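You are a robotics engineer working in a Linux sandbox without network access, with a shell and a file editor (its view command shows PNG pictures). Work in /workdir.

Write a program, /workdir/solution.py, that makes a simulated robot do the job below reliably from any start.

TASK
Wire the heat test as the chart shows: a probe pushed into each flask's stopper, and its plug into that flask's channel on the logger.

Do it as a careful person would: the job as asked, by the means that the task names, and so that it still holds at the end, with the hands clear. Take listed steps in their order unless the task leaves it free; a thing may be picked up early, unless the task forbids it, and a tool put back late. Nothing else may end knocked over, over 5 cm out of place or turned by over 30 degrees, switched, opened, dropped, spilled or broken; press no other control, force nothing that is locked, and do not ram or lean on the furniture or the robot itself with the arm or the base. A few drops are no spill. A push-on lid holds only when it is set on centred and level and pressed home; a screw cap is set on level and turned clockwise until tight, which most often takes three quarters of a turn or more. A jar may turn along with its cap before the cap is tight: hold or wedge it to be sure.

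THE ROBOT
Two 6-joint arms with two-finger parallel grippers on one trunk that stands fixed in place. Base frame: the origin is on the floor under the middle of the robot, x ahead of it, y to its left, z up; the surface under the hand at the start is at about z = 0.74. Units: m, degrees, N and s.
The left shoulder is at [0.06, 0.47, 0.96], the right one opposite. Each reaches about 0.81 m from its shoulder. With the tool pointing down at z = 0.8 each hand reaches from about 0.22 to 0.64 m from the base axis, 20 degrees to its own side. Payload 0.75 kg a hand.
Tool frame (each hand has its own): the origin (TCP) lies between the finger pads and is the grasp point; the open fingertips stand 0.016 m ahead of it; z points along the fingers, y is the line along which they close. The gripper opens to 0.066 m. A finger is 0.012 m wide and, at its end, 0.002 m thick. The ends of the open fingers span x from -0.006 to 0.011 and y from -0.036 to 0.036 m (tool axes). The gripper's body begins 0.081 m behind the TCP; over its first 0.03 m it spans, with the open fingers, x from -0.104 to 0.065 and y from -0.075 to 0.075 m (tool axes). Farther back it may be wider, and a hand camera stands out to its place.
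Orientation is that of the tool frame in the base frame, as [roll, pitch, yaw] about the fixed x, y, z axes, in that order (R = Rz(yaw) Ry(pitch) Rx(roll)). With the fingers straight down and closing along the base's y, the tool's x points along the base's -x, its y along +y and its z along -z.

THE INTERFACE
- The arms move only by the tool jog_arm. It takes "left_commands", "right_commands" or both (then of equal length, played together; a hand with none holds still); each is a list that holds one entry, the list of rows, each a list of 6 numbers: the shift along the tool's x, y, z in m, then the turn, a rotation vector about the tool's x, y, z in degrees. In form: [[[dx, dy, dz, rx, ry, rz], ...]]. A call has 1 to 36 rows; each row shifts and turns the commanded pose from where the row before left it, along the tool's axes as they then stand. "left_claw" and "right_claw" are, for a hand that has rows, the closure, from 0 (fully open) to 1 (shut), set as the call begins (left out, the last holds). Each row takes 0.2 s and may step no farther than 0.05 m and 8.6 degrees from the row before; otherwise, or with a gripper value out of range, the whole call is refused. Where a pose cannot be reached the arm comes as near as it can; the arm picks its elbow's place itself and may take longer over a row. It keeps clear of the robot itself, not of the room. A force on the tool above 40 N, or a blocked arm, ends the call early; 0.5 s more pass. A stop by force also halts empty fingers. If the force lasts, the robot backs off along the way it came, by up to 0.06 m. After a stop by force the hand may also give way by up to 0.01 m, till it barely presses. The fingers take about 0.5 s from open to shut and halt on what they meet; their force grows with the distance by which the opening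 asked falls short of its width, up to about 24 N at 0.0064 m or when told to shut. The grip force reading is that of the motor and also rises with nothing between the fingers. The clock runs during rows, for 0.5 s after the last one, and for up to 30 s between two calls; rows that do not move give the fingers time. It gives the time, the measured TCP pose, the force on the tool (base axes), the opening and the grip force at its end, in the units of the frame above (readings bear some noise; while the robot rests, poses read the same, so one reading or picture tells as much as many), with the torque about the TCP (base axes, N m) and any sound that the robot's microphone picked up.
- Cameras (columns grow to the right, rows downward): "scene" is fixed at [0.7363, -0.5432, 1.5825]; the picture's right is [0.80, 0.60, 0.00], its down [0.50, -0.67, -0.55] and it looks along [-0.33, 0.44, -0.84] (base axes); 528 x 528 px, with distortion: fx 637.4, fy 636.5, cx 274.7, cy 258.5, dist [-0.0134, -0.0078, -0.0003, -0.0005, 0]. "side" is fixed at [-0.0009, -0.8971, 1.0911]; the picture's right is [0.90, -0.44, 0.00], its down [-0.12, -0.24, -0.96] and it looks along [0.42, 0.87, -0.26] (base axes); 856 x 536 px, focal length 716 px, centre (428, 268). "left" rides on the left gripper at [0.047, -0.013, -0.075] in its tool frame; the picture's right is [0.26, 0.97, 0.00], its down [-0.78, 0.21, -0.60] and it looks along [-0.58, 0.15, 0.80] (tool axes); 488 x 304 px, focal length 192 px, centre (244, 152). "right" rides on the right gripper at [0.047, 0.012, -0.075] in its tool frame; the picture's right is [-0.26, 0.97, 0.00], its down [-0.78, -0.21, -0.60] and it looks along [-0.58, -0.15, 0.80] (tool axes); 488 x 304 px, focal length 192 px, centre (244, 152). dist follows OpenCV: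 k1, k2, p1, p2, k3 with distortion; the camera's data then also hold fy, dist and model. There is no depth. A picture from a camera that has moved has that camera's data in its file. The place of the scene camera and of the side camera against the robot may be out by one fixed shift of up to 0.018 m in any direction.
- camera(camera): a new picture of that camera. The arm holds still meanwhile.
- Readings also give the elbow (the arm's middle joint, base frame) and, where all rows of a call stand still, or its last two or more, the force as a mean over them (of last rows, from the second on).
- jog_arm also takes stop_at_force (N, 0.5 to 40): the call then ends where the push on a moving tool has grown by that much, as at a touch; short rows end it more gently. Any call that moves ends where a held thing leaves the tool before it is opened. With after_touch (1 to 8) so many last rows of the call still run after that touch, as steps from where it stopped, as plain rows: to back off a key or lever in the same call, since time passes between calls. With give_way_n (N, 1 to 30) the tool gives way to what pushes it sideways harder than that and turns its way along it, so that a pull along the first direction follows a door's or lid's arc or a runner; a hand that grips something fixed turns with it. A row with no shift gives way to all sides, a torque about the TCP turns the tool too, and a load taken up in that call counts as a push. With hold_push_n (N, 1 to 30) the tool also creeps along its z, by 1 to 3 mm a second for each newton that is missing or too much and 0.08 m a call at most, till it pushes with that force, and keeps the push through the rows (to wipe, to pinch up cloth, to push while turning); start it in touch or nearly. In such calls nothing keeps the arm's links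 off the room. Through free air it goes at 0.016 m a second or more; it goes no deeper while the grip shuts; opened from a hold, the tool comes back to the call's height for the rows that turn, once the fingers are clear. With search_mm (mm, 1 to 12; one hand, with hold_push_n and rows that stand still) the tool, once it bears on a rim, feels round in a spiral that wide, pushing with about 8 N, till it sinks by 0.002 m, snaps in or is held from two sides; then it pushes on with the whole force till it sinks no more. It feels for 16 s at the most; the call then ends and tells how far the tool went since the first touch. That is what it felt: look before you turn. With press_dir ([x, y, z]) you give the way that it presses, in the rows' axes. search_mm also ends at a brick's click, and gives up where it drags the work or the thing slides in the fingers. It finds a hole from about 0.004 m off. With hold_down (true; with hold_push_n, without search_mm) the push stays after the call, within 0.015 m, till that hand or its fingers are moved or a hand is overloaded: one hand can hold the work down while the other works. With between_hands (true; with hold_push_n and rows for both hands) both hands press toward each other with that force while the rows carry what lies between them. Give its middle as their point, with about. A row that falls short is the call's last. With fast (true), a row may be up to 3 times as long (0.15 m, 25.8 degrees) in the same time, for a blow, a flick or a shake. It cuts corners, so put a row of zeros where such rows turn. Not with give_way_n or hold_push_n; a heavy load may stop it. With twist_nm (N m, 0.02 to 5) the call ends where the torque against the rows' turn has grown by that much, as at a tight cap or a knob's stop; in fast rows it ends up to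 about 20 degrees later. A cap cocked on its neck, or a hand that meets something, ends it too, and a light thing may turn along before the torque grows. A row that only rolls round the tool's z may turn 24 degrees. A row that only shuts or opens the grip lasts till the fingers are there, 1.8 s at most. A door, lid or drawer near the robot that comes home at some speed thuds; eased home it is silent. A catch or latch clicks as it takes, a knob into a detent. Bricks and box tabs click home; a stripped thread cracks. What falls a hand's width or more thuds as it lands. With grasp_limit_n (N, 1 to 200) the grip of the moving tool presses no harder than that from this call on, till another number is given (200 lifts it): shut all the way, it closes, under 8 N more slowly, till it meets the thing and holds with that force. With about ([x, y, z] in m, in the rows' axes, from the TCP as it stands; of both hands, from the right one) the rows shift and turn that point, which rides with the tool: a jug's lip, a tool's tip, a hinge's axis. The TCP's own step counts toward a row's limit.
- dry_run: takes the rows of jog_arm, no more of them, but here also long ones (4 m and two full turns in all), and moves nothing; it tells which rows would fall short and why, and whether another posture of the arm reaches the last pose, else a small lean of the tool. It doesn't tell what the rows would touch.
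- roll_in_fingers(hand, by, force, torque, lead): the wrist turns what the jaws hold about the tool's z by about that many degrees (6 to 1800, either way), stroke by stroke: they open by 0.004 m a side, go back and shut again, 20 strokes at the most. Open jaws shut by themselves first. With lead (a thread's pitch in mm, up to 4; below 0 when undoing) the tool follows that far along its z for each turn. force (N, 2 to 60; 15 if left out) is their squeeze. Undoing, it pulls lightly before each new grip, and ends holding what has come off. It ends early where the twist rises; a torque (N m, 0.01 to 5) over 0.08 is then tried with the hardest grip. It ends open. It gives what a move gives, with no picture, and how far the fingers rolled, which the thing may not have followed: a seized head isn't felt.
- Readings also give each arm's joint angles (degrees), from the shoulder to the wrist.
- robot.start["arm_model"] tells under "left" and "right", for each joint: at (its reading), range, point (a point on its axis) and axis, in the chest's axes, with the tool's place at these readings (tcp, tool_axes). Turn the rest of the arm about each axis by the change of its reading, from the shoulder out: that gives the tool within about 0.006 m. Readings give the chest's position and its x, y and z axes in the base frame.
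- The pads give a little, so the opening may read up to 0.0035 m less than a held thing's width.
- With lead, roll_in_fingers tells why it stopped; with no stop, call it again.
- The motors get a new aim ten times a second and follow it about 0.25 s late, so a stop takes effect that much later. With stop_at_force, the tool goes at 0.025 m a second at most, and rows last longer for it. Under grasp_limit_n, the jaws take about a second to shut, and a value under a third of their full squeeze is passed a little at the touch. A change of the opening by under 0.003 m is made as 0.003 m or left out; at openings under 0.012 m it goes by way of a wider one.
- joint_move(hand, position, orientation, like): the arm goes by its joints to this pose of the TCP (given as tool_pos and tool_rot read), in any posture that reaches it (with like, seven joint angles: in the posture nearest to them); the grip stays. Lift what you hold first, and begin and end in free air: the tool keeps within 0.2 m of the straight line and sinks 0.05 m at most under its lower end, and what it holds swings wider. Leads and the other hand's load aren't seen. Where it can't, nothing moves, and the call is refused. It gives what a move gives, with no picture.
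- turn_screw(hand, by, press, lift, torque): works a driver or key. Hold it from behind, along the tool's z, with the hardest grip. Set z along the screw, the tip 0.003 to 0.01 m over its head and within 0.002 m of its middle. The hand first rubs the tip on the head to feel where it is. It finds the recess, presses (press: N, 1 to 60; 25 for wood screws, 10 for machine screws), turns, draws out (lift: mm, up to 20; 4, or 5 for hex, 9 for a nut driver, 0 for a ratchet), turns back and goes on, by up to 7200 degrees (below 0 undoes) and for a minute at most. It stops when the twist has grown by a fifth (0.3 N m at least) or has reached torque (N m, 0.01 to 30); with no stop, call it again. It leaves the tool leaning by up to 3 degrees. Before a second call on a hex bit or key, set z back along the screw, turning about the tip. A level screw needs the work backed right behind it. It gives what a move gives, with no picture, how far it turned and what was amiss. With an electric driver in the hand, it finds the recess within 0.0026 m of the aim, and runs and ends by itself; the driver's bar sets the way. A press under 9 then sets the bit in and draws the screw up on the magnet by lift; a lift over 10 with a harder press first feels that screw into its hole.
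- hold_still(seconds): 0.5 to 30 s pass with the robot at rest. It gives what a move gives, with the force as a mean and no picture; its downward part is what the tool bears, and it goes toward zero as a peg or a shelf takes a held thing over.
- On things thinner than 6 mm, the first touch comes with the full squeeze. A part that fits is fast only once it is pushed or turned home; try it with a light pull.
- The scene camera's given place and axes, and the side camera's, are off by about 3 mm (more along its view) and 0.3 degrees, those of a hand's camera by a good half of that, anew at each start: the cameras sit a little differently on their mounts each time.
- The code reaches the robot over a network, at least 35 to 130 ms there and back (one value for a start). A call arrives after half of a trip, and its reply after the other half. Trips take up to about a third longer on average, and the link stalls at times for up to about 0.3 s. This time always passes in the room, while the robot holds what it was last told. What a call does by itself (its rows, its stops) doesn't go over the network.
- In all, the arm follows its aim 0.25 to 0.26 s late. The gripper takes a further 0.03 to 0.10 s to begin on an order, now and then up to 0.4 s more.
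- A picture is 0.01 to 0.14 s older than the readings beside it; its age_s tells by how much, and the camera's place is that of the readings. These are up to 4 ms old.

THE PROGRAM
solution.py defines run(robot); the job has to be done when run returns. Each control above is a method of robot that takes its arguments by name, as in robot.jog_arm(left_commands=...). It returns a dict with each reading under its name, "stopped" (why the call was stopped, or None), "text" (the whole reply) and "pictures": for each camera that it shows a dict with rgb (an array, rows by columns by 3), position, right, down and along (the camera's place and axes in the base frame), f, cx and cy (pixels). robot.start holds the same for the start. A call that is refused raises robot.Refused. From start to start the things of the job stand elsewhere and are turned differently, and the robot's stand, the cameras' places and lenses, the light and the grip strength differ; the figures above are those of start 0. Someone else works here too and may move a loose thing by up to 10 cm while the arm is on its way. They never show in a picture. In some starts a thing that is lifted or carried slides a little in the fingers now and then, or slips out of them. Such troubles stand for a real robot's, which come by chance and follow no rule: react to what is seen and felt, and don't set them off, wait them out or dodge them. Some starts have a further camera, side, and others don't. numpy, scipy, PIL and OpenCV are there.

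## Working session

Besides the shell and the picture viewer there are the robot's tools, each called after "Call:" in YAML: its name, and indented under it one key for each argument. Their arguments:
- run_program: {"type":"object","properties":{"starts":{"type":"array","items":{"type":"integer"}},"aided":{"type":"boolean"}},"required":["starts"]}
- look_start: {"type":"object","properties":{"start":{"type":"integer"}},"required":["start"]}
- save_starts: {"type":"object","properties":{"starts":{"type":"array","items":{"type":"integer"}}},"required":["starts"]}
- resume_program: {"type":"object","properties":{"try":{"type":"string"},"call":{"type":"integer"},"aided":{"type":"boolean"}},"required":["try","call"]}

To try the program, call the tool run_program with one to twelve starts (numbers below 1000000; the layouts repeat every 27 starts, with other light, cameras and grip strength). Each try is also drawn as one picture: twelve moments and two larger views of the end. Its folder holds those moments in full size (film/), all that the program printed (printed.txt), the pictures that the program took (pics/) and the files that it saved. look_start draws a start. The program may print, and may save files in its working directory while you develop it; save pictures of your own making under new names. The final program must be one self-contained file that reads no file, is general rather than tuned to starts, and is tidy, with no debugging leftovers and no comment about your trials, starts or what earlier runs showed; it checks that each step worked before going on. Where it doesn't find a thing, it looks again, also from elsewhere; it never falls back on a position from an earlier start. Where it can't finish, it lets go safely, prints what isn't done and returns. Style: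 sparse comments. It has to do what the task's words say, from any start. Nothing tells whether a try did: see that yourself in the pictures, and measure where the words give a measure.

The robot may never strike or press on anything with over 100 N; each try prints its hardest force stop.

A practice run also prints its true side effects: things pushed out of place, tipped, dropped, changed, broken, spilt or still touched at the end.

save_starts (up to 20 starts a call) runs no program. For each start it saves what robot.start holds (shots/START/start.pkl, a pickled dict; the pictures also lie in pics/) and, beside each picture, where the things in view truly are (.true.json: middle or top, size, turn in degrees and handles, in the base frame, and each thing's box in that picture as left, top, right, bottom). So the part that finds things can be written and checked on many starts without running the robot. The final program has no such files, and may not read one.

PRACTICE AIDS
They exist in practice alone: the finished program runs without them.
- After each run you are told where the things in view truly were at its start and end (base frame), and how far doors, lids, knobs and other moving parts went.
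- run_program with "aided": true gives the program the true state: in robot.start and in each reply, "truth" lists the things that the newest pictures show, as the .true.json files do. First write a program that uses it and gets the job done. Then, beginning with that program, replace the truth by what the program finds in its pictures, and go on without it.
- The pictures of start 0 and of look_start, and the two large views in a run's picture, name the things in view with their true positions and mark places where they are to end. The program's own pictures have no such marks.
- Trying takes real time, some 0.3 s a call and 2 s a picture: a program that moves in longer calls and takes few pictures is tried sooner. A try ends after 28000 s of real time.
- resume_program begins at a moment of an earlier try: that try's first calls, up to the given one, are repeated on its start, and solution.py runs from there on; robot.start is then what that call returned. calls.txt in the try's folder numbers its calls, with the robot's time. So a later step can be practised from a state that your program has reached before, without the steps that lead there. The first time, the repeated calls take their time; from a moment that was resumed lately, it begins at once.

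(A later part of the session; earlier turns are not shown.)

```bash
cd /workdir; wc -l src/*.py; cat src/g_fit.py; cat dev/t59.py
```

```text
   86 src/a_geom.py
  191 src/b_arm.py
  154 src/c_shot.py
  297 src/d_find.py
  115 src/d_read.py
  213 src/e_room.py
  218 src/f_grasp.py
  248 src/g_fit.py
  206 src/h_loose.py
  220 src/i_job.py
 1948 total


def upright(yaw, hold):
    """The hand's orientation that points a held part straight down."""
    R = aimed(yaw, np.arctan2(hold.axis[0], hold.axis[2]))
    return rotation(np.cross(R @ hold.axis, -Z)) @ R


def lead_over(room, arm, stopper):
    """A point, in a stopper's frame, of a lead that hangs in the probe's way; None unless three views agree on one."""
    disc = level_sheet(np.zeros(3), 0.012, 0.0015).reshape(-1, 3)
    column = disc[length(disc) < 0.0106] + np.arange(0.002, 0.045, 0.0015)[:, None, None] * Z
    points = np.vstack([column + t * (Z - 0.8 * X) for t in (0, 0.01, 0.02)]).reshape(-1, 3)
    arm.jaws(arm.OPENING)
    for side, up, tilt in ((1, 0.05, 45), (-1, 0.05, 45), (0, 0.1, 30)):
        room.travel(arm, stopper @ placed(FINGERTIPS, np.array([-0.085, 0.035 * side, up]), aimed(-side * 15 * DEG, tilt * DEG)))
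        shot, places = arm.shoot(), apply(stopper, points)
        points = points[shot.sees(places) & (orange(shot.sample(places)) > 0.7)]
        debug('over', len(points), shot.sees(places).mean().round(2))
        if len(points) < 10:
            return None
    return points[points[:, 2] >= np.median(points[:, 2])].mean(0)


def clear_stopper(room, arm, hole):
    """Move any lead that hangs over a stopper round its front, to the side that is away from the logger."""
    x, y, _ = hole - arm.kin.shoulder
    stopper, back = pose(hole, turn(Z, 0.5 * np.arctan2(y, x))), np.array([-0.04, 0, 0.03])
    for _ in range(3):
        lead = lead_over(room, arm, stopper)
        if lead is None:
            return
        debug('lead over hole', (lead * 1e3).round())
        grip, aside = (placed(FINGERTIPS - 0.01 * Z, np.r_[place, max(lead[2], 0.016)], aimed(0, 50 * DEG))
                       for place in (lead[:2], (-0.028, 0.029)))
        arm.jaws(0.04)
        room.travel(arm, stopper @ shifted(grip, back))
        arm.glide(stopper @ grip)
        arm.jaws(0)
        debug('width', arm.width)
        if arm.width < 0.006:
            arm.glide(stopper @ aside)
        arm.jaws(GAPE if arm.width < 0.006 else 0.045)
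        arm.glide(shifted(arm.tool(), stopper[:3, :3] @ back))


class Fitting:
    """Puts the part that an arm holds into the opening at a spot."""

    def __init__(self, room, arm, kind, spot, hold, tip_seen):
        self.room, self.arm, self.kind, self.spot = room, arm, kind, spot
        self.sag, self.tip_seen, self.rear = arm.sag(), tip_seen, 0
        yaws = np.radians(np.arange(-60, 61, 5))
        R = np.array([upright(yaw, hold) for yaw in yaws])
        high, low = (arm.solve(placed(hold.front, spot + up * Z, R)) for up in (kind.pin + 0.02, 0.008))
        slack = np.minimum(arm.kin.room(high), arm.kin.room(low)) / DEG
        ok = np.flatnonzero(slack > 2)
        if not len(ok):
            raise Trouble(f'the opening for a {kind.name} is out of reach')
        gap = room.clearance(arm, low[ok], GAPE, alone=True)
        self.yaw = yaws[ok[(np.minimum(slack[ok], 25) - 0.2 * abs(yaws[ok] / DEG) + 3000 * np.minimum(gap, 0.008)).argmax()]]
        self.ahead, self.aside = heading(self.yaw), heading(self.yaw + arm.sign * np.pi / 2)
        self.take(hold)
        debug('yaw', round(self.yaw / DEG), 'slack', slack[yaws == self.yaw].round(), 'gap', gap[yaws[ok] == self.yaw])

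    def take(self, hold):
        self.hold, self.tip, self.R = hold, hold.front + self.kind.pin * hold.axis, upright(self.yaw, hold)
        if not 0.007 < (hold.front - FINGERTIPS + 0.004 * X) @ hold.axis < self.kind.body - 0.006:
            raise Trouble(f'a {self.kind.name} has slid in the fingers')

    def where(self):
        return apply(self.arm.tool(), self.tip)

    def local(self, v):
        return (np.array([self.ahead, self.aside, Z]) @ v * 1e3).round(1)

    def at(self, place):
        return placed(self.tip, place, self.R)

    def hovering(self):
        """A pose well above the opening."""
        T = self.at(self.spot + np.outer([0.13, 0.1, 0.07], Z) - 0.04 * self.ahead)
        return T[(self.arm.kin.room(self.arm.solve(T)) > 3 * DEG).argmax()]

    def swing_in(self, tether):
        """Come to the opening from the side of the lead's other end, so that the lead trails clear of the pin."""
        load = part_points(self.kind, *self.hold)
        for before in (0.1, 0.07):
            T = self.at(self.spot + 0.05 * Z - before * self.ahead - 0.07 * self.aside)
            stops = self.room.route(self.arm, T, load, tether)
            if stops:
                return self.room.follow(self.arm, stops, 0.022)

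    def line_up(self, tether, short):
        """Hold the tip before plain ground beside the opening and measure both; None if one is in doubt."""
        shots = []
        sight = self.R @ unit(self.tip - self.arm.eye()[:3, 3])
        aside = np.sign(self.kind.beside) * (self.kind.opening[0] * 1.7 + 0.006) * self.aside
        for side, back in ((1, 0.05), (-0.9, 0.04), (1, 0.03)):
            T = self.at(self.spot + side * aside - back * sight - short * self.kind.pin * self.ahead)
            if not shots:
                self.room.travel(self.arm, T, part_points(self.kind, *self.hold), tether)
            self.arm.glide(T)
            shots.append(self.arm.shoot())
        if not self.arm.holds():
            raise Trouble(f'a {self.kind.name} has slipped out')
        hold, tip_seen = measure_hold(shots, self.kind, self.hold)
        moved = length(hold.front + self.kind.pin * hold.axis - self.tip)
        debug('tip moved', round(moved * 1e3, 1), tip_seen, self.tip_seen)
        if tip_seen or moved > 0.003 or not self.tip_seen:
            self.take(hold)
            self.tip_seen = tip_seen
        self.rear = rear_shift(shots, self.kind, self.hold)
        near = self.spot
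        if self.kind is PLUG:
            near = self.room.socket_seen(shots, self.spot)
            if length(near - self.spot) > 0.01:
                shift = (near - self.spot) * [1, 1, 0]
                self.room.sockets, self.spot = self.room.sockets + shift, self.spot + shift
                return None
        seen = [(shot, find_spot(shot, near, self.kind.opening, 0.009, 3)) for shot in shots]
        debug('spots', [None if s is None else ((s - self.spot) * 1e3).round(1).tolist()[:2] for _, s in seen])
        seen = [(shot.origin, unit(spot - shot.origin)) for shot, spot in seen if spot is not None]
        if len(seen) >= 2 and self.tip_seen and moved < 0.006:
            return np.median([origin + ray * (ray @ (self.spot - origin)) for origin, ray in seen], 0)

    def press(self, axis, force, by):
        """Step down while bearing on the tip with a force; returns how far it sank."""
        arm, start = self.arm, self.where()
        T = self.at(np.r_[(start + axis)[:2] / 2, start[2] - by])
        arm.move(arm.solve(T), 0.006, self.sag + arm.sag_under(self.tip, force))
        return (start - self.where())[2]

    def tap(self, place, floor):
        """Let the tip down on a place; True if it goes on to the floor instead of bearing."""
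        self.arm.glide(self.at(place + 0.008 * Z))
        self.arm.settle(self.at(place + 0.005 * Z), self.tip, 0.0015, 2)
        self.sag, pressed = self.arm.sag(), 0
        while pressed < (0.005 if self.arm.force[2] > 5 else 0.01) and self.where()[2] > floor:
            if self.arm.losing_grip():
                self.lift_off()
                raise Trouble(f'a {self.kind.name} is slipping')
            height = self.where()[2] - 0.0018
            self.arm.glide(self.at(np.r_[place[:2], height]), 0.004)
            pressed = max(0, pressed + self.where()[2] - height)
        debug('tap', self.local(self.where() - place), self.arm.force)
        return self.where()[2] <= floor

    def lift_off(self):
        self.arm.relax(self.sag)
        self.arm.glide(self.at(self.where() + 0.005 * Z))

    def find_mouth(self, spot):
        """Touch down beside the opening, and see from there where the tip has to go; None if the part has shifted."""
        if self.tap(spot + self.kind.beside * self.aside - 0.06 * self.kind.pin * self.ahead, spot[2] - 0.008):
            self.lift_off()
            return None
        level, shot = self.where()[2], self.arm.shoot()
        self.lift_off()
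        sight = unit(spot - shot.origin)
        mouth = find_spot(shot, spot + sight * (level - spot[2]) / sight[2], self.kind.opening, 0.005, 3)
        shift = rear_shift([shot], self.kind, self.hold) - self.rear
        debug('mouth', None if mouth is None else self.local(mouth - spot), 'shift', round(shift * 1e3, 1))
        return mouth if abs(shift) < 0.0015 else None

    def feel_for(self, mouth, doubt):
        """Tap where the opening is likeliest, ruling out each place that bears; True once the tip is in."""
        spring = (0.0007 + 0.022 * self.kind.pin) * unit((self.arm.kin.shoulder - mouth) * [1, 1, 0])
        points, floor = level_sheet(mouth, 0.007, 0.00025), mouth[2] - self.kind.play
        chance = np.exp(-(length(points - mouth - np.mean([spring] + self.arm.offsets, 0)) / doubt) ** 2)
        for _ in range(6):
            place = points.reshape(-1, 3)[ndimage.gaussian_filter(chance, 3).argmax()]
            self.tap(place, floor)
            for force in (5, 6, 7, 8):
                if floor < self.where()[2] < mouth[2] - 0.3 * self.kind.play and length((self.where() - place)[:2]) < 0.003:
                    self.press(self.where(), -force * Z, self.kind.play / 2)
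                    debug('  chamfer', self.local(self.where() - mouth))
            debug('  aim', self.local(place - mouth), 'at', self.local(self.where() - mouth))
            if length((self.where() - place)[:2]) > 0.0045:  # the part has turned in the fingers
                self.lift_off()
                return False
            if self.where()[2] <= floor:
                self.spot = place
                self.arm.offsets.append(((place + self.where()) / 2 - mouth) * [1, 1, 0])
                return True
            chance *= 1 - 0.85 * np.exp(-(length((points - (place + self.where()) / 2)[..., :2]) / 0.0011) ** 4)
            self.lift_off()
        return False

    def enter(self, tether):
        """Get the tip into the opening, whose place is then known."""
        for short, doubt in zip((0.12, 0.12, 0.02, 0.22, 0.12), (0.0019, 0.0028, 0.0022, 0.0036, 0.0028)):
            spot = self.line_up(tether, short)
            mouth = None if spot is None else self.find_mouth(spot)
            if mouth is not None and self.feel_for(mouth, doubt):
                return
        raise Trouble(f'a {self.kind.name} did not find its opening')

    def push(self):
        """Push straight down, rocking the part when it sticks; True if it snapped home."""
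        force, sunk, snapped = 3, 0.002, False
        for step in range(70):
            rock = 0.4 * max(force - 7, 0) * heading(self.yaw + np.pi + 2.4 * step)
            sunk = self.press(self.spot, rock - force * Z, np.clip(1.5 * sunk, 0.001, 0.005))
            force = max(0, force + 3 - 1200 * sunk)
            short = self.where()[2] - self.spot[2] + self.kind.pin
            debug('  push', self.local(self.where() - self.spot), self.arm.force, round(force), (rotation_vector(self.arm.tool()[:3, :3] @ self.R.T) / DEG).round(1), self.arm.snapped)
            if length((self.where() - self.spot)[:2]) > 0.008:
                self.lift_off()
                raise Trouble(f'a {self.kind.name} went past its opening')
            if snapped or short < -0.005 or force > (17 if short < 0.001 else 27) or length(self.arm.force) > 32:
                break
            snapped = self.arm.snapped
        return snapped or self.arm.snapped

    def let_go(self):
        """Open the fingers and draw them back from around the standing part."""
        self.arm.relax(self.sag)
        self.arm.jaws(GAPE)
        self.arm.glide(shifted(self.arm.tool(), 0.004 * Z - 0.03 * self.ahead))
        self.arm.glide(shifted(self.arm.tool(), 0.01 * Z - 0.04 * self.ahead), 0.02)

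    def seat(self):
        """Push the part home and let go; take a new grip and push again while it stands proud."""
        snapped, before = False, np.inf
        for _ in range(4):
            snapped |= self.push()
            self.let_go()
            self.arm.jaws(self.arm.OPENING)
            try:
                proud = stands_proud(self.arm.shoot(), self.kind, self.spot)
            except Trouble:
                if snapped:
                    return True
                raise
            debug('seat', snapped, round(proud * 1e3, 1))
            if proud < 0.0015 + 0.0006 * snapped or (snapped and before - 0.001 < proud < 0.004):
                return True
            before = proud
            T = self.at(self.spot + (proud - self.kind.pin) * Z)
            self.arm.jaws(GAPE)
            self.arm.glide(shifted(T, 0.002 * Z - 0.025 * self.ahead))
            self.arm.glide(T)
            self.arm.settle(T, self.hold.front, 0.001)
            self.sag = self.arm.sag()
            self.arm.jaws(0)
        self.let_go()
        return False
exec(open('/workdir/dev/off.py').read())
r,arms,shots=loadcal('35:74'); arm=arms[0]; room=Room(arms)
arms[1].q=arms[1].solve(parked(arms[1]))
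debug=lambda *a:None
log=[]
def move(q,step=0,sag=None):
    log.append((round(float(arm.kin.room(q))/DEG),round(float(room.clearance(arm,q[None],arm.width)[0])*1e3))); arm.q=q
arm.move=move; arm.jaws=lambda w:setattr(arm,'width',w)
class S:
    def __init__(s): s.s=shots[128]; s.s.q=arm.q; s.s.width=arm.width; s.s.locate()
    def sees(s,p): m=s.s.sees(p); log.append(round(float(m.mean()),2)); return m
    def sample(s,p): return s.s.sample(p)*0+[200,100,20]
arm.shoot=S
for x in (0.495,0.545,0.6):
  for y0 in (-0.014,0.136):
    room.holes=[np.array([x,y0+0.066*i,0.932]) for i in range(5)]
    for f in (0,1,2):
        room.standing=[(PROBE,i) for i in range(5) if i!=f]; arm.q=arm.solve(parked(arm)); log.clear()
        try: clear_stopper(room,arm,room.holes[f]); print(x,y0,f,log[:len(log)//3])
        except Trouble as e: print(x,y0,f,log,e)
```

```bash
cd /workdir; cat src/i_job.py
```

```text
# x, y, z, yaw, tilt and bank of the left hand; the right one mirrors them.
SURVEY = [(0.30, 0.20, 1.05, 0, -10, 0), (0.40, 0.16, 1.04, -30, -15, 0), (0.42, 0.14, 1.00, -15, 20, 0),
          (0.34, 0.20, 1.00, 10, 35, 0), (0.42, 0.30, 1.08, -35, 30, 0), (0.36, 0.36, 1.12, -40, 0, -20),
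          (0.42, 0.40, 1.02, 0, -15, 0), (0.28, 0.40, 1.00, 20, -20, 0), (0.30, 0.30, 0.98, -70, -35, 0),
          (0.38, 0.26, 1.00, -90, -45, 0), (0.36, 0.18, 1.06, -90, -20, 20), (0.30, 0.14, 1.10, -45, 5, 15)]


def sweep(arm, offset):
    """Pictures of the table from many sides."""
    arm.jaws(arm.OPENING)
    shots = [arm.shoot()]
    for x, y, z, yaw, tilt, bank in SURVEY:
        R = aimed(arm.sign * yaw * DEG, tilt * DEG, arm.sign * bank * DEG)
        q = arm.solve(pose(np.add([x, y, z], offset) * [1, arm.sign, 1], R))
        if arm.kin.room(q) > -4 * DEG:
            arm.move(q, 0.035)
            shots.append(arm.shoot())
    return shots


def attempt(step, *args):
    """Run a step that the job can do without."""
    try:
        step(*args)
    except Trouble as trouble:
        print(f'Going on although {trouble}.')


class Job:
    def __init__(self, robot):
        self.arms = self.left, self.right = [Arm(robot, side) for side in ('left', 'right')]
        self.room = Room(self.arms)
        self.probes = self.plugs = None
        self.wiring = []
        self.partner = {}
        self.plugged = {}
        self.tries = Counter()
        self.undone = []

    def survey(self):
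        """Calibrate both arms, find the logger, the flasks and the leads, and read the chart."""
        for arm in self.arms:
            arm.move(arm.solve(parked(arm)), 0.035)
        for offset in ((0, 0, 0), (0.015, -0.03, 0.01), (-0.02, 0.03, 0.015), (0, -0.06, 0.02)):
            self.room, shots = Room(self.arms), []
            for arm in self.arms:
                shots += sweep(arm, offset)
                self.room.park(arm)
            try:
                return self.understand(shots)
            except Trouble as trouble:
                print(f'Looking again: {trouble}.')
        raise Trouble('the bench could not be made out')

    def understand(self, shots):
        room, points = self.room, calibrate(self.arms, shots)
        room.sockets = find_sockets(shots, np.array([0.52, -0.08, room.table + LOGGER_HEIGHT]), (0.17, 0.42))
        if room.sockets is None:
            raise Trouble('the logger was not found')
        room.table = np.median(room.sockets[:, 2]) - LOGGER_HEIGHT
        holes = find_flasks(shots, np.array([0.54, 0.22, room.table + FLASK_HEIGHT]), (0.16, 0.36))
        room.holes = sorted(holes, key=lambda hole: length(hole - room.sockets[0]))
        room.chart = find_chart(points, room.logger_frame())
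        room.marks = top_marks(shots, room.logger_frame(), 0.14)[0]
        room.clutter = find_clutter(shots, room.table)
        self.wiring = read_chart(shots, room)
        self.probes, self.plugs = Loose(room, PROBE, self.left), Loose(room, PLUG, self.right)
        for loose in (self.probes, self.plugs):
            loose.note(shots, len(self.wiring))
        debug('table', room.table, 'wiring', np.array(self.wiring).T.tolist(), [[p.centre[:2].round(3).tolist() for p in l.parts.values()] for l in (self.probes, self.plugs)])

    def tether(self, probe):
        """Where the other end of a probe's lead is held fast, if it is."""
        for socket, number in self.plugged.items():
            if number == probe:
                return self.room.sockets[socket] + (PLUG.body + BOOT) * Z
        return self.plugs.where() if self.plugs.held else None

    def next_plug(self):
        """The plug in sight that lies farthest back, unless another lead runs along it or it has given trouble."""
        plugs = self.plugs

        def cost(number):
            centre = plugs.parts[number].centre
            crowded = any(lead_distance(centre, other) < 0.02 for other in plugs.others(number))
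            return 0.1 * crowded + 0.04 * self.tries[number] + plugs.awkward(number) - centre[0]

        if not plugs.scan([]) and not plugs.scan(plugs.parts):
            raise Trouble('a plug was not found')
        return min(plugs.seen, key=cost)

    def tug(self):
        """Lift the held plug until one probe follows; returns that probe's number."""
        probes, plugs = self.probes, self.plugs
        free = [n for n in probes.parts if n not in self.partner.values()]
        if len(free) == 1:
            return free[0]
        for rise in (0.05, 0.04, 0.04, 0.03, 0.03):
            before, known = dict(probes.parts), probes.seen
            away = unit((plugs.where() - np.mean([before[n].centre for n in free], 0)) * [0.3, 1, 0])
            plugs.carry(shifted(self.right.tool(), 0.018 * away + rise * Z))
            known = known & probes.scan(free)
            gone = {n: (probes.parts[n].centre - before[n].centre) @ away for n in free}
            first, second = sorted(free, key=gone.get)[::-1][:2]
            if known >= {first, second} and gone[second] > max(0.009, 0.4 * gone[first]):
                self.tries[plugs.held.number] += 4
                raise Trouble('another lead lies on the one that was lifted')
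            if known >= set(free) and 0.009 < gone[first] < 0.06 and gone[second] < 0.4 * gone[first]:
                return first
        plugs.failed[plugs.held.number].append(plugs.held.grasp)
        raise Trouble('no single probe followed a plug')

    def draw_out(self, probe):
        """Move the held plug out of the other hand's way, and pull its probe into the open if it lies awkwardly."""
        probes, plugs = self.probes, self.plugs
        aside, height = probes.parts[probe].centre[1] - 0.48, self.room.table + 0.08
        if plugs.where()[1] > aside + 0.03:
            plugs.carry(plugs.outward([0.34, aside, height]))
        probes.locate(probe)
        for _ in range(2):
            if probes.awkward(probe):
                x, y, _ = probes.parts[probe].centre
                front = 0.28 if x > 0.36 else 0.42
                plugs.carry(plugs.outward([front, y - np.sqrt(max((SPAN + 0.14) ** 2 - (x - front) ** 2, 0)), height]))
                probes.locate(probe)

    def carry_lead(self, probe_pose, plug_pose):
        """Carry both ends of a lead in turns, the probe going ahead as far as the lead allows."""

        def apart(left, right):
            return length((self.left.tool(left) - self.right.tool(right))[:3, 3])

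        probe_way, plug_way = self.probes.way(probe_pose, plug_pose[:3, 3]), self.plugs.way(plug_pose, self.probes.where())
        while probe_way or plug_way:
            if probe_way and plug_way:
                ahead = apart(probe_way[0], self.right.q) < max(SPAN + 0.01, apart(self.left.q, plug_way[0]))
            else:
                ahead = bool(probe_way)
            loose, way = (self.probes, probe_way) if ahead else (self.plugs, plug_way)
            loose.arm.move(way.pop(0), 0.022)
            debug('  carry', loose.kind.name, loose.where().round(2), round(length(self.probes.where() - self.plugs.where()), 2), loose.arm.force)
            loose.check_grip()
            if length(loose.arm.force[:2]) > 20:
                raise Trouble('a lead has caught on something')

    def plug_in(self, socket):
        """Take a lead by both ends; the probe is held out, so that the lead hangs clear of the logger."""
        room, probes, plugs = self.room, self.probes, self.plugs
        probes.scan(probes.parts)
        room.follow_logger(self.right)
        plug = self.next_plug()
        self.tries[plug] += 1
        plugs.take(plug)
        if plug not in self.partner:
            self.partner[plug] = self.tug()
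            debug('partner', self.partner)
        probe, fitting = self.partner[plug], plugs.fitting(socket)
        self.draw_out(probe)
        probes.take(probe, plugs.where(), working=False)
        anchor = fitting.spot + (PLUG.body + BOOT) * Z
        self.carry_lead(plan_hold_out(room, self.left, probes.held.grasp, anchor), fitting.hovering())
        home = plugs.insert(fitting, socket, probes.where())
        self.plugged[socket] = probe
        attempt(room.park, self.right)
        return home

    def probe_in(self, socket, flask):
        probes, probe = self.probes, self.plugged[socket]
        tether = self.tether(probe)
        if not probes.held:
            probes.locate(probe)
        probes.take(probe, tether)
        fitting = probes.fitting(flask)
        fitting.swing_in(tether)
        return probes.insert(fitting, flask, tether)

    def free_hands(self):
        """Put down or let go of whatever the fingers have."""
        for loose in (self.probes, self.plugs):
            for _ in range(3):
                if loose.held:
                    attempt(loose.lay_down, self.tether(loose.held.number) if loose is self.probes else None)
            if loose.held or loose.arm.width < GAPE - 0.005:
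                attempt(loose.release)

    def persist(self, what, step, *args):
        """Try a step until it works, and note it if it does not."""
        for _ in range(8):
            try:
                if step(*args):
                    return
                break
            except Trouble as trouble:
                print(f'Trying again with {what}: {trouble}.')
                self.free_hands()
        self.undone.append(what)

    def wire(self):
        for socket, flask in self.wiring:
            if any(kind is PROBE and index > flask for kind, index in self.room.standing):
                attempt(clear_stopper, self.room, self.left, self.room.holes[flask])
                self.free_hands()
            self.persist(f'the plug for socket {socket + 1}', self.plug_in, socket)
            if socket in self.plugged:
                self.persist(f'the probe for socket {socket + 1}', self.probe_in, socket, flask)
        for arm in self.arms:
            attempt(self.room.park, arm)


def run(robot):
    job = Job(robot)
    try:
        job.survey()
    except Trouble as trouble:
        print(f'Nothing is wired: {trouble}.')
        return
    job.wire()
    print('Not done: ' + ', '.join(job.undone) + '.' if job.undone else 'All leads are wired as the chart shows.')
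```

```bash
cd /workdir; cat src/e_room.py src/h_loose.py
```

```text
def box_points(low, high, step=0.014):
    """Points on the faces of a box."""
    axes = [np.linspace(a, b, max(2, int((b - a) / step) + 2)) for a, b in zip(low, high)]
    points = np.stack(np.meshgrid(*axes), -1).reshape(-1, 3)
    return points[((points == low) | (points == high)).any(1)]


BODY = np.vstack([box_points((-0.032, -0.076, -0.111), (0.037, 0.076, -0.080), 0.02),
                  box_points((-0.106, -0.022, -0.138), (-0.050, 0.022, -0.094), 0.025),
                  box_points((0.036, -0.026, -0.090), (0.064, 0.026, -0.062), 0.03),
                  box_points((-0.040, -0.040, -0.235), (0.040, 0.040, -0.120), 0.05)])


def finger_points(width):
    return np.array([(0.002 + x * (0.006 + min(0.36 * d, 0.022)), y * (width / 2 + thick), 0.016 - d)
                     for d in (0, 0.005, 0.012, 0.022, 0.035, 0.05, 0.065, 0.08) for x in (-1, 0, 1) for y in (-1, 1)
                     for thick in (0, 0.002 + min(0.5 * d, 0.036))])


def post_distance(points, top, radius):
    return np.maximum(length(points[..., :2] - top[:2]) - radius, points[..., 2] - top[2])


def rod_distance(points, a, b, radius):
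    t = np.clip((points - a) @ (b - a) / ((b - a) @ (b - a)), 0, 1)
    return length(points - a - t[..., None] * (b - a)) - radius


def parked(arm):
    return pose([0.30, 0.42 * arm.sign, 1.08], aimed(0, 0))


class Room:
    """What the hands have to keep clear of."""
    DECK_FRONT, DECK_TOP = 0.18, 0.835

    def __init__(self, arms):
        self.arms = arms
        self.table = 0.74
        self.holes = []
        self.sockets = self.marks = self.chart = None
        self.standing = []
        self.clutter = np.zeros((0, 3))
        self.views = {}

    def other(self, arm):
        return self.arms[arm is self.arms[0]]

    def logger_frame(self):
        """At the middle of the sockets; x leads away from the robot."""
        left = unit((self.sockets[0] - self.sockets[-1]) * [1, 1, 0])
        return pose(self.sockets.mean(0), np.c_[np.cross(left, Z), left, Z])

    def opening(self, kind, index):
        return (self.sockets if kind is PLUG else self.holes)[index]

    def socket_seen(self, shots, spot):
        """Where close, slanting pictures show a socket that was at a spot."""
        rises = np.outer([0, -0.003, 0.003], Z)
        found = [match_logger(shots, shifted(self.logger_frame(), rise), self.marks, 0.2, 10) for rise in rises]
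        best = np.argmax([score for score, _ in found])
        score, motion = found[best]
        if score < 0.28 or length(apply(motion, spot) - spot) > SOCKET_PITCH / 2:
            raise Trouble('the logger has moved')
        return apply(motion, spot) + rises[best]

    def logger_distance(self, points):
        return (abs(apply(inverse(self.logger_frame()), points) - LOGGER_MIDDLE + LOGGER_HEIGHT * Z) - LOGGER_HALF).max(-1)

    def distance(self, points):
        """From points to the nearest thing that stands on the table or belongs to the robot's stand."""
        gaps = [np.maximum(points[..., 0] - self.DECK_FRONT, points[..., 2] - self.DECK_TOP)]
        gaps += [post_distance(points, arm.kin.shoulder + 0.04 * Z, 0.085) for arm in self.arms]
        for hole in self.holes:
            gaps += [post_distance(points, hole, STOPPER_RADIUS),
                     post_distance(points, hole - 0.016 * Z, FLASK_RADIUS + 0.003)]
        gaps += [post_distance(points, self.opening(kind, index) + (kind.body + BOOT) * Z, RADIUS) for kind, index in self.standing]
        if self.sockets is not None:
            gaps.append(self.logger_distance(points))
        if self.chart is not None:
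            foot, normal = self.chart
            gaps.append(np.maximum((points - foot) @ normal, points[..., 2] - foot[2] - 0.28))
        return np.min(gaps, 0)

    def in_sight(self, origin, points):
        """Whether nothing known stands between a camera and these points."""
        lines = points[..., None, :] + np.linspace(0.08, 0.85, 14)[:, None] * (origin - points)[..., None, :]
        return (self.distance(lines) > 0.004).all(-1)

    def clearance(self, arm, q, width, load=None, alone=False):
        """The least gap around the arm, its hand and its load for each row of joint angles."""
        elbow, wrist, tool = arm.kin.joints(q + arm.calibration[:6])
        fingers = finger_points(width) if load is None else np.vstack([finger_points(width), load])
        body = apply(tool, BODY)
        points = np.concatenate([body, apply(tool, fingers)], 1)
        forearm = np.linspace(elbow, wrist, 6, axis=1)
        gaps = [self.distance(points).min(1), self.distance(forearm).min(1) - 0.04,
                body[..., 2].min(1) - self.table, points[..., 2].min(1) - self.table + 0.008]
        if not alone:
            other = self.other(arm)
            elbow, wrist, tool = other.kin.joints(other.q)
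            both = np.concatenate([body[:, ::3], forearm], 1)
            gaps += [rod_distance(both, elbow, wrist, 0.08).min(1), rod_distance(both, wrist, tool[:3, 3], 0.11).min(1)]
        return np.min(gaps, 0)

    def passable(self, arm, stops, load, alone):
        """Whether a path through these joint angles stays clear, with more margin away from its ends."""
        q = np.vstack([np.linspace(a, b, 2 + int(abs(b - a).max() / (2.5 * DEG))) for a, b in zip(stops, stops[1:])])
        gap = self.clearance(arm, q, arm.width, load, alone)
        gone = np.r_[0, np.cumsum(length(np.diff(arm.kin.tool(q)[:, :3, 3], axis=0)))]
        ends = np.minimum(gap[0] + 0.25 * np.maximum(gone - 0.1, 0), gap[-1] + 0.25 * np.maximum(gone[-1] - gone - 0.1, 0))
        return (gap > np.minimum(0.022, 0.75 * ends - 0.002)).all()

    def route(self, arm, T, load=None, tether=None, alone=False):
        """Joint angles that lead over or around what is in the way, or None; tether is a place to stay near."""
        goal = arm.solve(T)

        def detours(T):
            found = [(0, [])]
            for up in (0.04, 0.09, 0.15, 0.22, 0.3):
                for inward in (0, 0.4, 0.8):
                    p = T[:3, 3] + up * Z + inward * ([0.33, 0.3 * arm.sign, 0] - T[:3, 3] * [1, 1, 0])
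                    if tether is not None:
                        slack = max(0.47, length(T[:3, 3] - tether) - 0.3 * up)
                        p = tether + unit(p - tether) * min(length(p - tether), slack)
                    q = arm.solve(pose(p, T[:3, :3]))
                    if arm.kin.room(q) > 2 * DEG and p[2] < 1.16:
                        found.append((length(p - T[:3, 3]), [q]))
            return found

        if arm.kin.room(goal) > 0:
            routes = [(a + b, out + back + [goal]) for a, out in detours(arm.tool()) for b, back in detours(T)]
            for _, stops in sorted(routes, key=lambda route: route[0]):
                if self.passable(arm, [arm.q] + stops, load, alone):
                    return stops

    def travel(self, arm, T, load=None, tether=None):
        """Carry the hand to a pose, if need be after moving the other hand aside or going back the way it came."""
        other, stops = self.other(arm), self.route(arm, T, load, tether)
        if not stops and not other.holds():
            self.follow(other, self.route(other, parked(other)) or [], 0.035)
            stops = self.route(arm, T, load, tether)
        while not stops and arm.trail and self.clearance(arm, arm.q[None], arm.width, load) < 0.03:
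            arm.move(arm.trail.pop(), 0.02)
            stops = self.route(arm, T, load, tether)
        if not stops:
            raise Trouble(f'no free way for the {arm.side} hand')
        self.follow(arm, stops, 0.035 if load is None else 0.022)

    def follow(self, arm, stops, step):
        arm.trail = [arm.q]
        for q in stops:
            arm.move(q, step)
            arm.trail.append(q)

    def park(self, arm):
        self.travel(arm, parked(arm))

    def viewpoint(self, arm, points, used):
        """The hand pose, away from the used ones, that shows most of these points on the table; and which it shows."""
        if arm not in self.views:
            x, y, z, yaw, tilt = (v.ravel() for v in np.meshgrid(
                np.arange(0.26, 0.62, 0.07), np.arange(-0.05, 0.56, 0.075), (0.22, 0.28, 0.34),
                np.radians([-90, -45, 0, 45, 90]), np.radians([-35, -15, 10])))
            T = pose(np.c_[x, arm.sign * y, self.table + z], aimed(yaw, tilt))
            T = T[arm.kin.room(arm.solve(T)) > 10 * DEG]
            self.views[arm] = T[self.clearance(arm, arm.solve(T), arm.OPENING, alone=True) > 0.05]
        T = self.views[arm]
        cameras = T @ arm.eye()
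        sights = cameras[:, None, :3, 3] - points
        shows = (length(sights) < 0.43) & (unit(sights)[..., 2] > 0.7)
        for corner in 0.036 * heading(np.arange(4) * np.pi / 2):
            local = apply(inverse(cameras), points + corner)
            shows &= arm.lens.free(arm.lens.centre + arm.lens.f * local[..., :2] / np.maximum(local[..., 2:], 1e-3))
        view, point = np.nonzero(shows)
        shows[view, point] = self.in_sight(cameras[view, :3, 3], points[point])
        worth = (shows * (1 + 0.1 / length(sights))).sum(1) - 0.2 * abs(arm.solve(T) - arm.q).max(1)
        best = np.argsort(-worth)[:200]
        worth[best] += 100 * (self.clearance(arm, arm.solve(T[best]), arm.OPENING, alone=not self.other(arm).holds()) > 0.03)
        for earlier in used:
            worth[length(cameras[:, :3, 3] - earlier) < 0.07] = -np.inf
        return T[worth.argmax()], shows[worth.argmax()]

    def look_at(self, arm, points, used):
        """A picture of some of these points from a new side, or None; and the points that it does not show."""
        T, shown = self.viewpoint(arm, points, used)
        if not shown.any():
            return None, points[:0]
        if arm.width < arm.OPENING - 0.005:
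            arm.jaws(arm.OPENING)
        self.travel(arm, T)
        shot = arm.shoot()
        used.append(shot.origin)
        return shot, points[~shown]

    def follow_logger(self, arm):
        """Bring the logger's place up to date."""
        shots, used = [], []
        for spread in (1, 1, 2, 2, 3, 3):
            points = level_sheet(LOGGER_MIDDLE, spread * LOGGER_HALF[:2], 0.03).reshape(-1, 3)
            shot, _ = self.look_at(arm, apply(self.logger_frame(), points), used)
            if not shot:
                continue
            shots.append(shot)
            score, motion = match_logger(shots, self.logger_frame(), self.marks, *((0.4, 120) if spread > 1 else (0.26, 40)))
            if score > 0.38:
                moved = apply(motion, self.sockets)
                if length(moved - self.sockets).max() > 0.005:
                    self.sockets = moved
                return
        raise Trouble('the logger was not found')


class Loose:
    """The parts of one kind that are not yet in place, each under a number that stays with it, and their arm."""

    def __init__(self, room, kind, arm):
        self.room, self.kind, self.arm = room, kind, arm
        self.parts, self.seen, self.shots = {}, set(), []
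        self.failed, self.laid = defaultdict(list), defaultdict(list)
        self.missed = np.zeros(3)
        self.held = None

    def note(self, shots, count):
        """Number the parts that these pictures show, and keep numbers for those still to be found."""
        centre = np.array([0.38, 0.32 * self.arm.sign, self.room.table + RADIUS])
        parts = distinct([part for shot in shots if shot.arm is self.arm for part in self.find(shot, centre, (0.22, 0.32))])
        self.parts = dict(enumerate((parts + [Part(centre, self.arm.sign * Y, 0)] * count)[:count]))

    def others(self, number):
        return [part for n, part in self.parts.items() if n != number]

    def plan(self, number, working):
        return plan_grasp(self.room, self.arm, self.kind, self.parts[number], self.others(number), working, self.failed[number])

    def awkward(self, number):
        return all(not plan or plan[1] > 50 for plan in (self.plan(number, False), self.plan(number, True)))

    def find(self, shot, centre, half):
        parts = find_parts(shot, self.kind, np.r_[centre[:2], self.room.table + RADIUS], half)
        return [part for part in parts if part.score > 0.25 and self.room.in_sight(shot.origin, part.centre)]

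    def look(self, points, used, found):
        """Take one more picture of some of these points; returns those that it could not show."""
        shot, rest = self.room.look_at(self.arm, points, used)
        if shot:
            self.shots.append(shot)
            found[:] = distinct(found + self.find(shot, shot.origin, 0.28))
        return rest

    def match(self, found):
        """Give the found parts their numbers, so that as few as possible have moved."""
        if not found:
            return {}
        numbers = list(self.parts)
        cost = [[np.sqrt(length(old.centre - new.centre) + 0.02 * length(old.axis - new.axis) + 0.002) - 0.01 * new.score
                 for new in found] for old in self.parts.values()]
        return {numbers[i]: found[j] for i, j in zip(*linear_sum_assignment(cost))}

    def scan(self, wanted):
        """Bring the places up to date, searching ever wider until the wanted parts are seen; returns the numbers seen."""
        found, used, self.shots = [], [], []
        points = np.array([part.centre for part in self.parts.values()])
        while len(points) and len(found) < len(self.parts):
            points = self.look(points, used, found)
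        moved = [(self.parts[n].centre, part.centre) for n, part in self.match(found).items()]
        moved = [old for old, new in moved if length(new - old) > 0.05]
        if moved:
            self.look(np.array(moved), used, found)
        for reach, looks in ((0.0, 2), (0.12, 4), (0.35, 8), (1.0, 12)):
            missing = [number for number in self.parts if number not in self.match(found)]
            if not missing or (reach > 0.12 and not set(missing) & set(wanted)):
                break
            centres = np.array([self.parts[number].centre for number in missing])
            grid = sheet([0.2, -0.62, centres[0, 2]], X, Y, (0.56, 1.25), 0.05).reshape(-1, 3)
            points = np.vstack([centres, grid[(length(grid[:, None] - centres).min(1) < reach) & (self.room.distance(grid) > 0)]])
            for _ in range(looks):
                if len(points) and len(found) < len(self.parts):
                    points = self.look(points, used, found)
        seen = self.match(found)
        debug('scan', self.kind.name, len(used), 'looks;', {n: ((seen[n].centre - p.centre)[:2] * 1e3).round().tolist() if n in seen else None for n, p in self.parts.items()}, len(found))
        self.parts.update(seen)
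        self.seen = set(seen)
        return self.seen

    def pinch(self, number, grasp):
        """Come down on a part, looking again on the way, shut the fingers on it and lift it a little."""
        arm, kind = self.arm, self.kind

        def above(height):
            part = self.parts[number]
            return peering(arm, grasp_pose(kind, part.centre, part.axis, grasp)[0], height)

        def look_again():
            old = self.parts[number]
            near = [part for part in self.find(arm.shoot(), old.centre, 0.012) if part.axis @ old.axis > 0.95]
            debug('refind', near and (((near[0].centre - old.centre) * 1e3).round(1), round(np.cross(old.axis, near[0].axis)[2] / DEG, 1), round(near[0].score, 1)))
            if near:
                self.parts[number] = near[0]
            elif length(old.centre - self.missed) > 0.006:
                self.missed = old.centre
                raise Trouble(f'a {kind.name} is not where it was')

        debug('== grasp', kind.name, number, self.parts[number].centre[:2], self.parts[number].axis[:2].round(2), (np.array(grasp[:3]) / DEG).round())
        hold = grasp_pose(kind, Z, X, grasp)[1]
        self.failed[number].append(grasp)
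        arm.jaws(GAPE)
        self.room.travel(arm, above(0.05))
        look_again()
        arm.glide(above(0.022))
        look_again()
        arm.glide(above(0.006))
        arm.land(above(0), hold.front)
        debug('down', ((apply(arm.tool(), hold.front) - apply(above(0), hold.front)) * 1e3).round(1), arm.force)
        arm.jaws(0)
        debug('width', arm.width)
        if not arm.holds():
            raise Trouble(f'the fingers did not close on a {kind.name} alone')
        self.held = Held(number, grasp, hold)
        arm.glide(backed_off(arm.tool(), 0.02))
        self.check_grip()
        self.failed[number].clear()

    def check_grip(self):
        if not self.arm.holds():
            self.held = None
            raise Trouble(f'a {self.kind.name} has slipped out')

    def where(self):
        """The middle of the held part."""
        front, axis = self.held.hold
        return apply(self.arm.tool(), front - self.kind.body / 2 * axis)

    def carry(self, T, tether=None):
        self.room.travel(self.arm, T, part_points(self.kind, *self.held.hold), tether)
        self.check_grip()

    def outward(self, centre):
        """The hand pose that holds the part at a place, with its tip to the hand's own side."""
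        T = grasp_pose(self.kind, np.array(centre), heading(self.arm.sign * np.radians([90, 75, 60, 45])), self.held.grasp)[0]
        return T[(self.arm.kin.room(self.arm.solve(T)) > 8 * DEG).argmax()]

    def way(self, T, tether):
        """Joint angles, some centimetres apart, that carry the held part to a pose if the other hand makes room."""
        arm, steps = self.arm, [self.arm.q]
        stops = self.room.route(arm, T, part_points(self.kind, *self.held.hold), tether, alone=True)
        if not stops:
            raise Trouble(f'no free way for a {self.kind.name}')
        for q in stops:
            far = length(arm.tool(q)[:3, 3] - arm.tool(steps[-1])[:3, 3])
            steps += list(np.linspace(steps[-1], q, 2 + int(far / 0.06))[1:])
        return steps[1:]

    def release(self):
        arm, self.held = self.arm, None
        arm.jaws(max(GAPE, arm.width + 0.005))
        if arm.tool()[2, 3] < self.room.table + 0.05:
            arm.glide(backed_off(arm.tool(), 0.04))

    def lay_down(self, tether=None):
        """Put the held part on a free place where it is easy to take."""
        self.check_grip()
        number, grasp, hold = self.held
        part = plan_place(self, number, grasp, tether)
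        self.laid[number].append(part.centre)
        debug('lay', self.kind.name, number, part.centre[:2], part.axis[:2].round(2), tether is None or round(length(part.centre - tether), 2))
        T = grasp_pose(self.kind, part.centre, part.axis, grasp)[0]
        self.carry(backed_off(T, 0.035), tether)
        self.parts[number] = part
        self.arm.glide(backed_off(T, 0.012))
        self.arm.land(shifted(T, 0.001 * Z), hold.front)
        self.release()

    def pick_up(self, number):
        """Pick a part up in a way that suits its insertion, unless another is much easier."""
        fine, rough = self.plan(number, True), self.plan(number, False)
        debug('plans', fine and round(fine[1]), rough and round(rough[1]))
        if not fine and not rough:
            raise Trouble(f'a {self.kind.name} lies where it cannot be gripped')
        self.pinch(number, (rough if not fine or (rough and fine[1] > rough[1] + 25) else fine)[0])

    def take(self, number, tether=None, working=True):
        """Get a part into the hand; one that is held poorly, or unfit for its insertion, is laid down and taken anew."""
        if not self.held:
            self.pick_up(number)
        if self.arm.losing_grip() or (working and self.held.grasp.tilt < min(WORKING_TILTS) * DEG):
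            self.lay_down(tether)
            self.locate(number)
            fine = self.plan(number, True)
            if not fine:
                raise Trouble(f'a {self.kind.name} lies awkwardly')
            self.pinch(number, fine[0])

    def locate(self, number):
        if number not in self.scan([number]):
            raise Trouble(f'a {self.kind.name} was not found')

    def fitting(self, index):
        """Raise the held part, and see how it lies in the hand."""
        self.arm.glide(shifted(self.arm.tool(), max(self.room.table + 0.06 - self.where()[2], 0) * Z), 0.015)
        for inward in (0, 0.06, 0.06):
            if inward:
                self.carry(shifted(self.arm.tool(), -inward * unit(self.arm.sign * Y + (self.where()[0] - 0.33) / 0.1 * X)))
            self.check_grip()
            hold, tip_seen = measure_hold([self.arm.shoot()], self.kind, self.held.hold)
            if tip_seen or self.kind is PLUG:
                break
        return Fitting(self.room, self.arm, self.kind, self.room.opening(self.kind, index), hold, tip_seen)

    def insert(self, fitting, index, tether):
        """Put the held part into an opening; True if it went home."""
        fitting.enter(tether)
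        home = fitting.seat()
        self.room.standing.append((self.kind, index))
        del self.parts[self.held.number]
        self.held = None
        return home
```

```bash
cd /workdir; sed -i 's/(0, 0.1, 30))/(0, 0.085, 38))/' src/g_fit.py; python3 build.py dev; timeout 500 python3 dev/t59.py
```

```text
0.495 -0.014 0 [(28, 44), (21, 38), 1.0, 1.0, (40, 64), 1.0, 1.0, (48, 53), 1.0, 1.0, (34, 32), (32, 14), (28, 14)]
0.495 -0.014 1 [(17, 41), 1.0, 1.0, (49, 64), 1.0, 1.0, (43, 55), 1.0, 1.0, (29, 34), (26, 15), (23, 14), (26, 30)]
0.495 -0.014 2 [(14, 44), 1.0, 1.0, (46, 64), 1.0, 1.0, (40, 58), 1.0, 1.0, (25, 35), (22, 17), (18, 14), (23, 32)]
0.495 0.136 0 [(14, 44), 1.0, 1.0, (45, 64), 1.0, 1.0, (39, 59), 1.0, 1.0, (24, 35), (20, 17), (17, 15), (22, 33)]
0.495 0.136 1 [(13, 47), 1.0, 1.0, (42, 64), 1.0, 1.0, (37, 62), 1.0, 1.0, (21, 38), (16, 20), (13, 17), (18, 37)]
0.495 0.136 2 [(15, 48), 1.0, 1.0, (40, 64), 1.0, 1.0, (35, 66), 1.0, 1.0, (18, 41), (12, 22), (9, 20), (15, 40)]
0.545 -0.014 0 [(23, 39), 1.0, 1.0, (34, 64), 1.0, 1.0, (42, 55), 1.0, 1.0, (36, 33), (30, 15), (30, 14), (31, 29)]
0.545 -0.014 1 [(19, 43), 1.0, 1.0, (45, 64), 1.0, 1.0, (45, 57), 1.0, 1.0, (30, 35), (28, 16), (24, 14), (26, 31)]
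0.545 -0.014 2 [(16, 44), 1.0, 1.0, (45, 64), 1.0, 1.0, (40, 60), 1.0, 1.0, (25, 36), (22, 18), (19, 15), (22, 34)]
0.545 0.136 0 [(15, 45), 1.0, 1.0, (44, 64), 1.0, 1.0, (39, 61), 1.0, 1.0, (24, 37), (21, 19), (17, 16), (21, 35)]
0.545 0.136 1 [(14, 48), 1.0, 1.0, (40, 64), 1.0, 1.0, (36, 64), 1.0, 1.0, (20, 39), (16, 21), (13, 18), (17, 38)]
0.545 0.136 2 [(15, 48), 1.0, 1.0, (37, 62), 1.0, 1.0, (34, 68), 1.0, 1.0, (16, 42), (12, 23), (9, 21), (14, 42)]
0.6 -0.014 0 [(27, 42), 1.0, 1.0, (24, 64), 1.0, 1.0, (29, 57), 1.0, 1.0, (31, 34), (18, 16), (28, 14), (34, 31)]
0.6 -0.014 1 [(22, 44), 1.0, 1.0, (37, 64), 1.0, 1.0, (45, 59), 1.0, 1.0, (32, 35), (31, 17), (26, 15), (28, 33)]
0.6 -0.014 2 [(18, 46), 1.0, 1.0, (45, 64), 1.0, 1.0, (42, 62), 1.0, 1.0, (26, 37), (25, 19), (21, 16), (23, 36)]
0.6 0.136 0 [(18, 47), 1.0, 1.0, (44, 64), 1.0, 1.0, (41, 62), 1.0, 1.0, (25, 38), (23, 20), (19, 17), (21, 37)]
0.6 0.136 1 [(16, 48), 1.0, 1.0, (39, 64), 1.0, 1.0, (37, 65), 1.0, 1.0, (21, 41), (18, 22), (15, 19), (17, 40)]
0.6 0.136 2 [(16, 49), 1.0, 1.0, (36, 61), 1.0, 1.0, (35, 69), 1.0, 1.0, (17, 43), (14, 24), (11, 22), (14, 43)]
```

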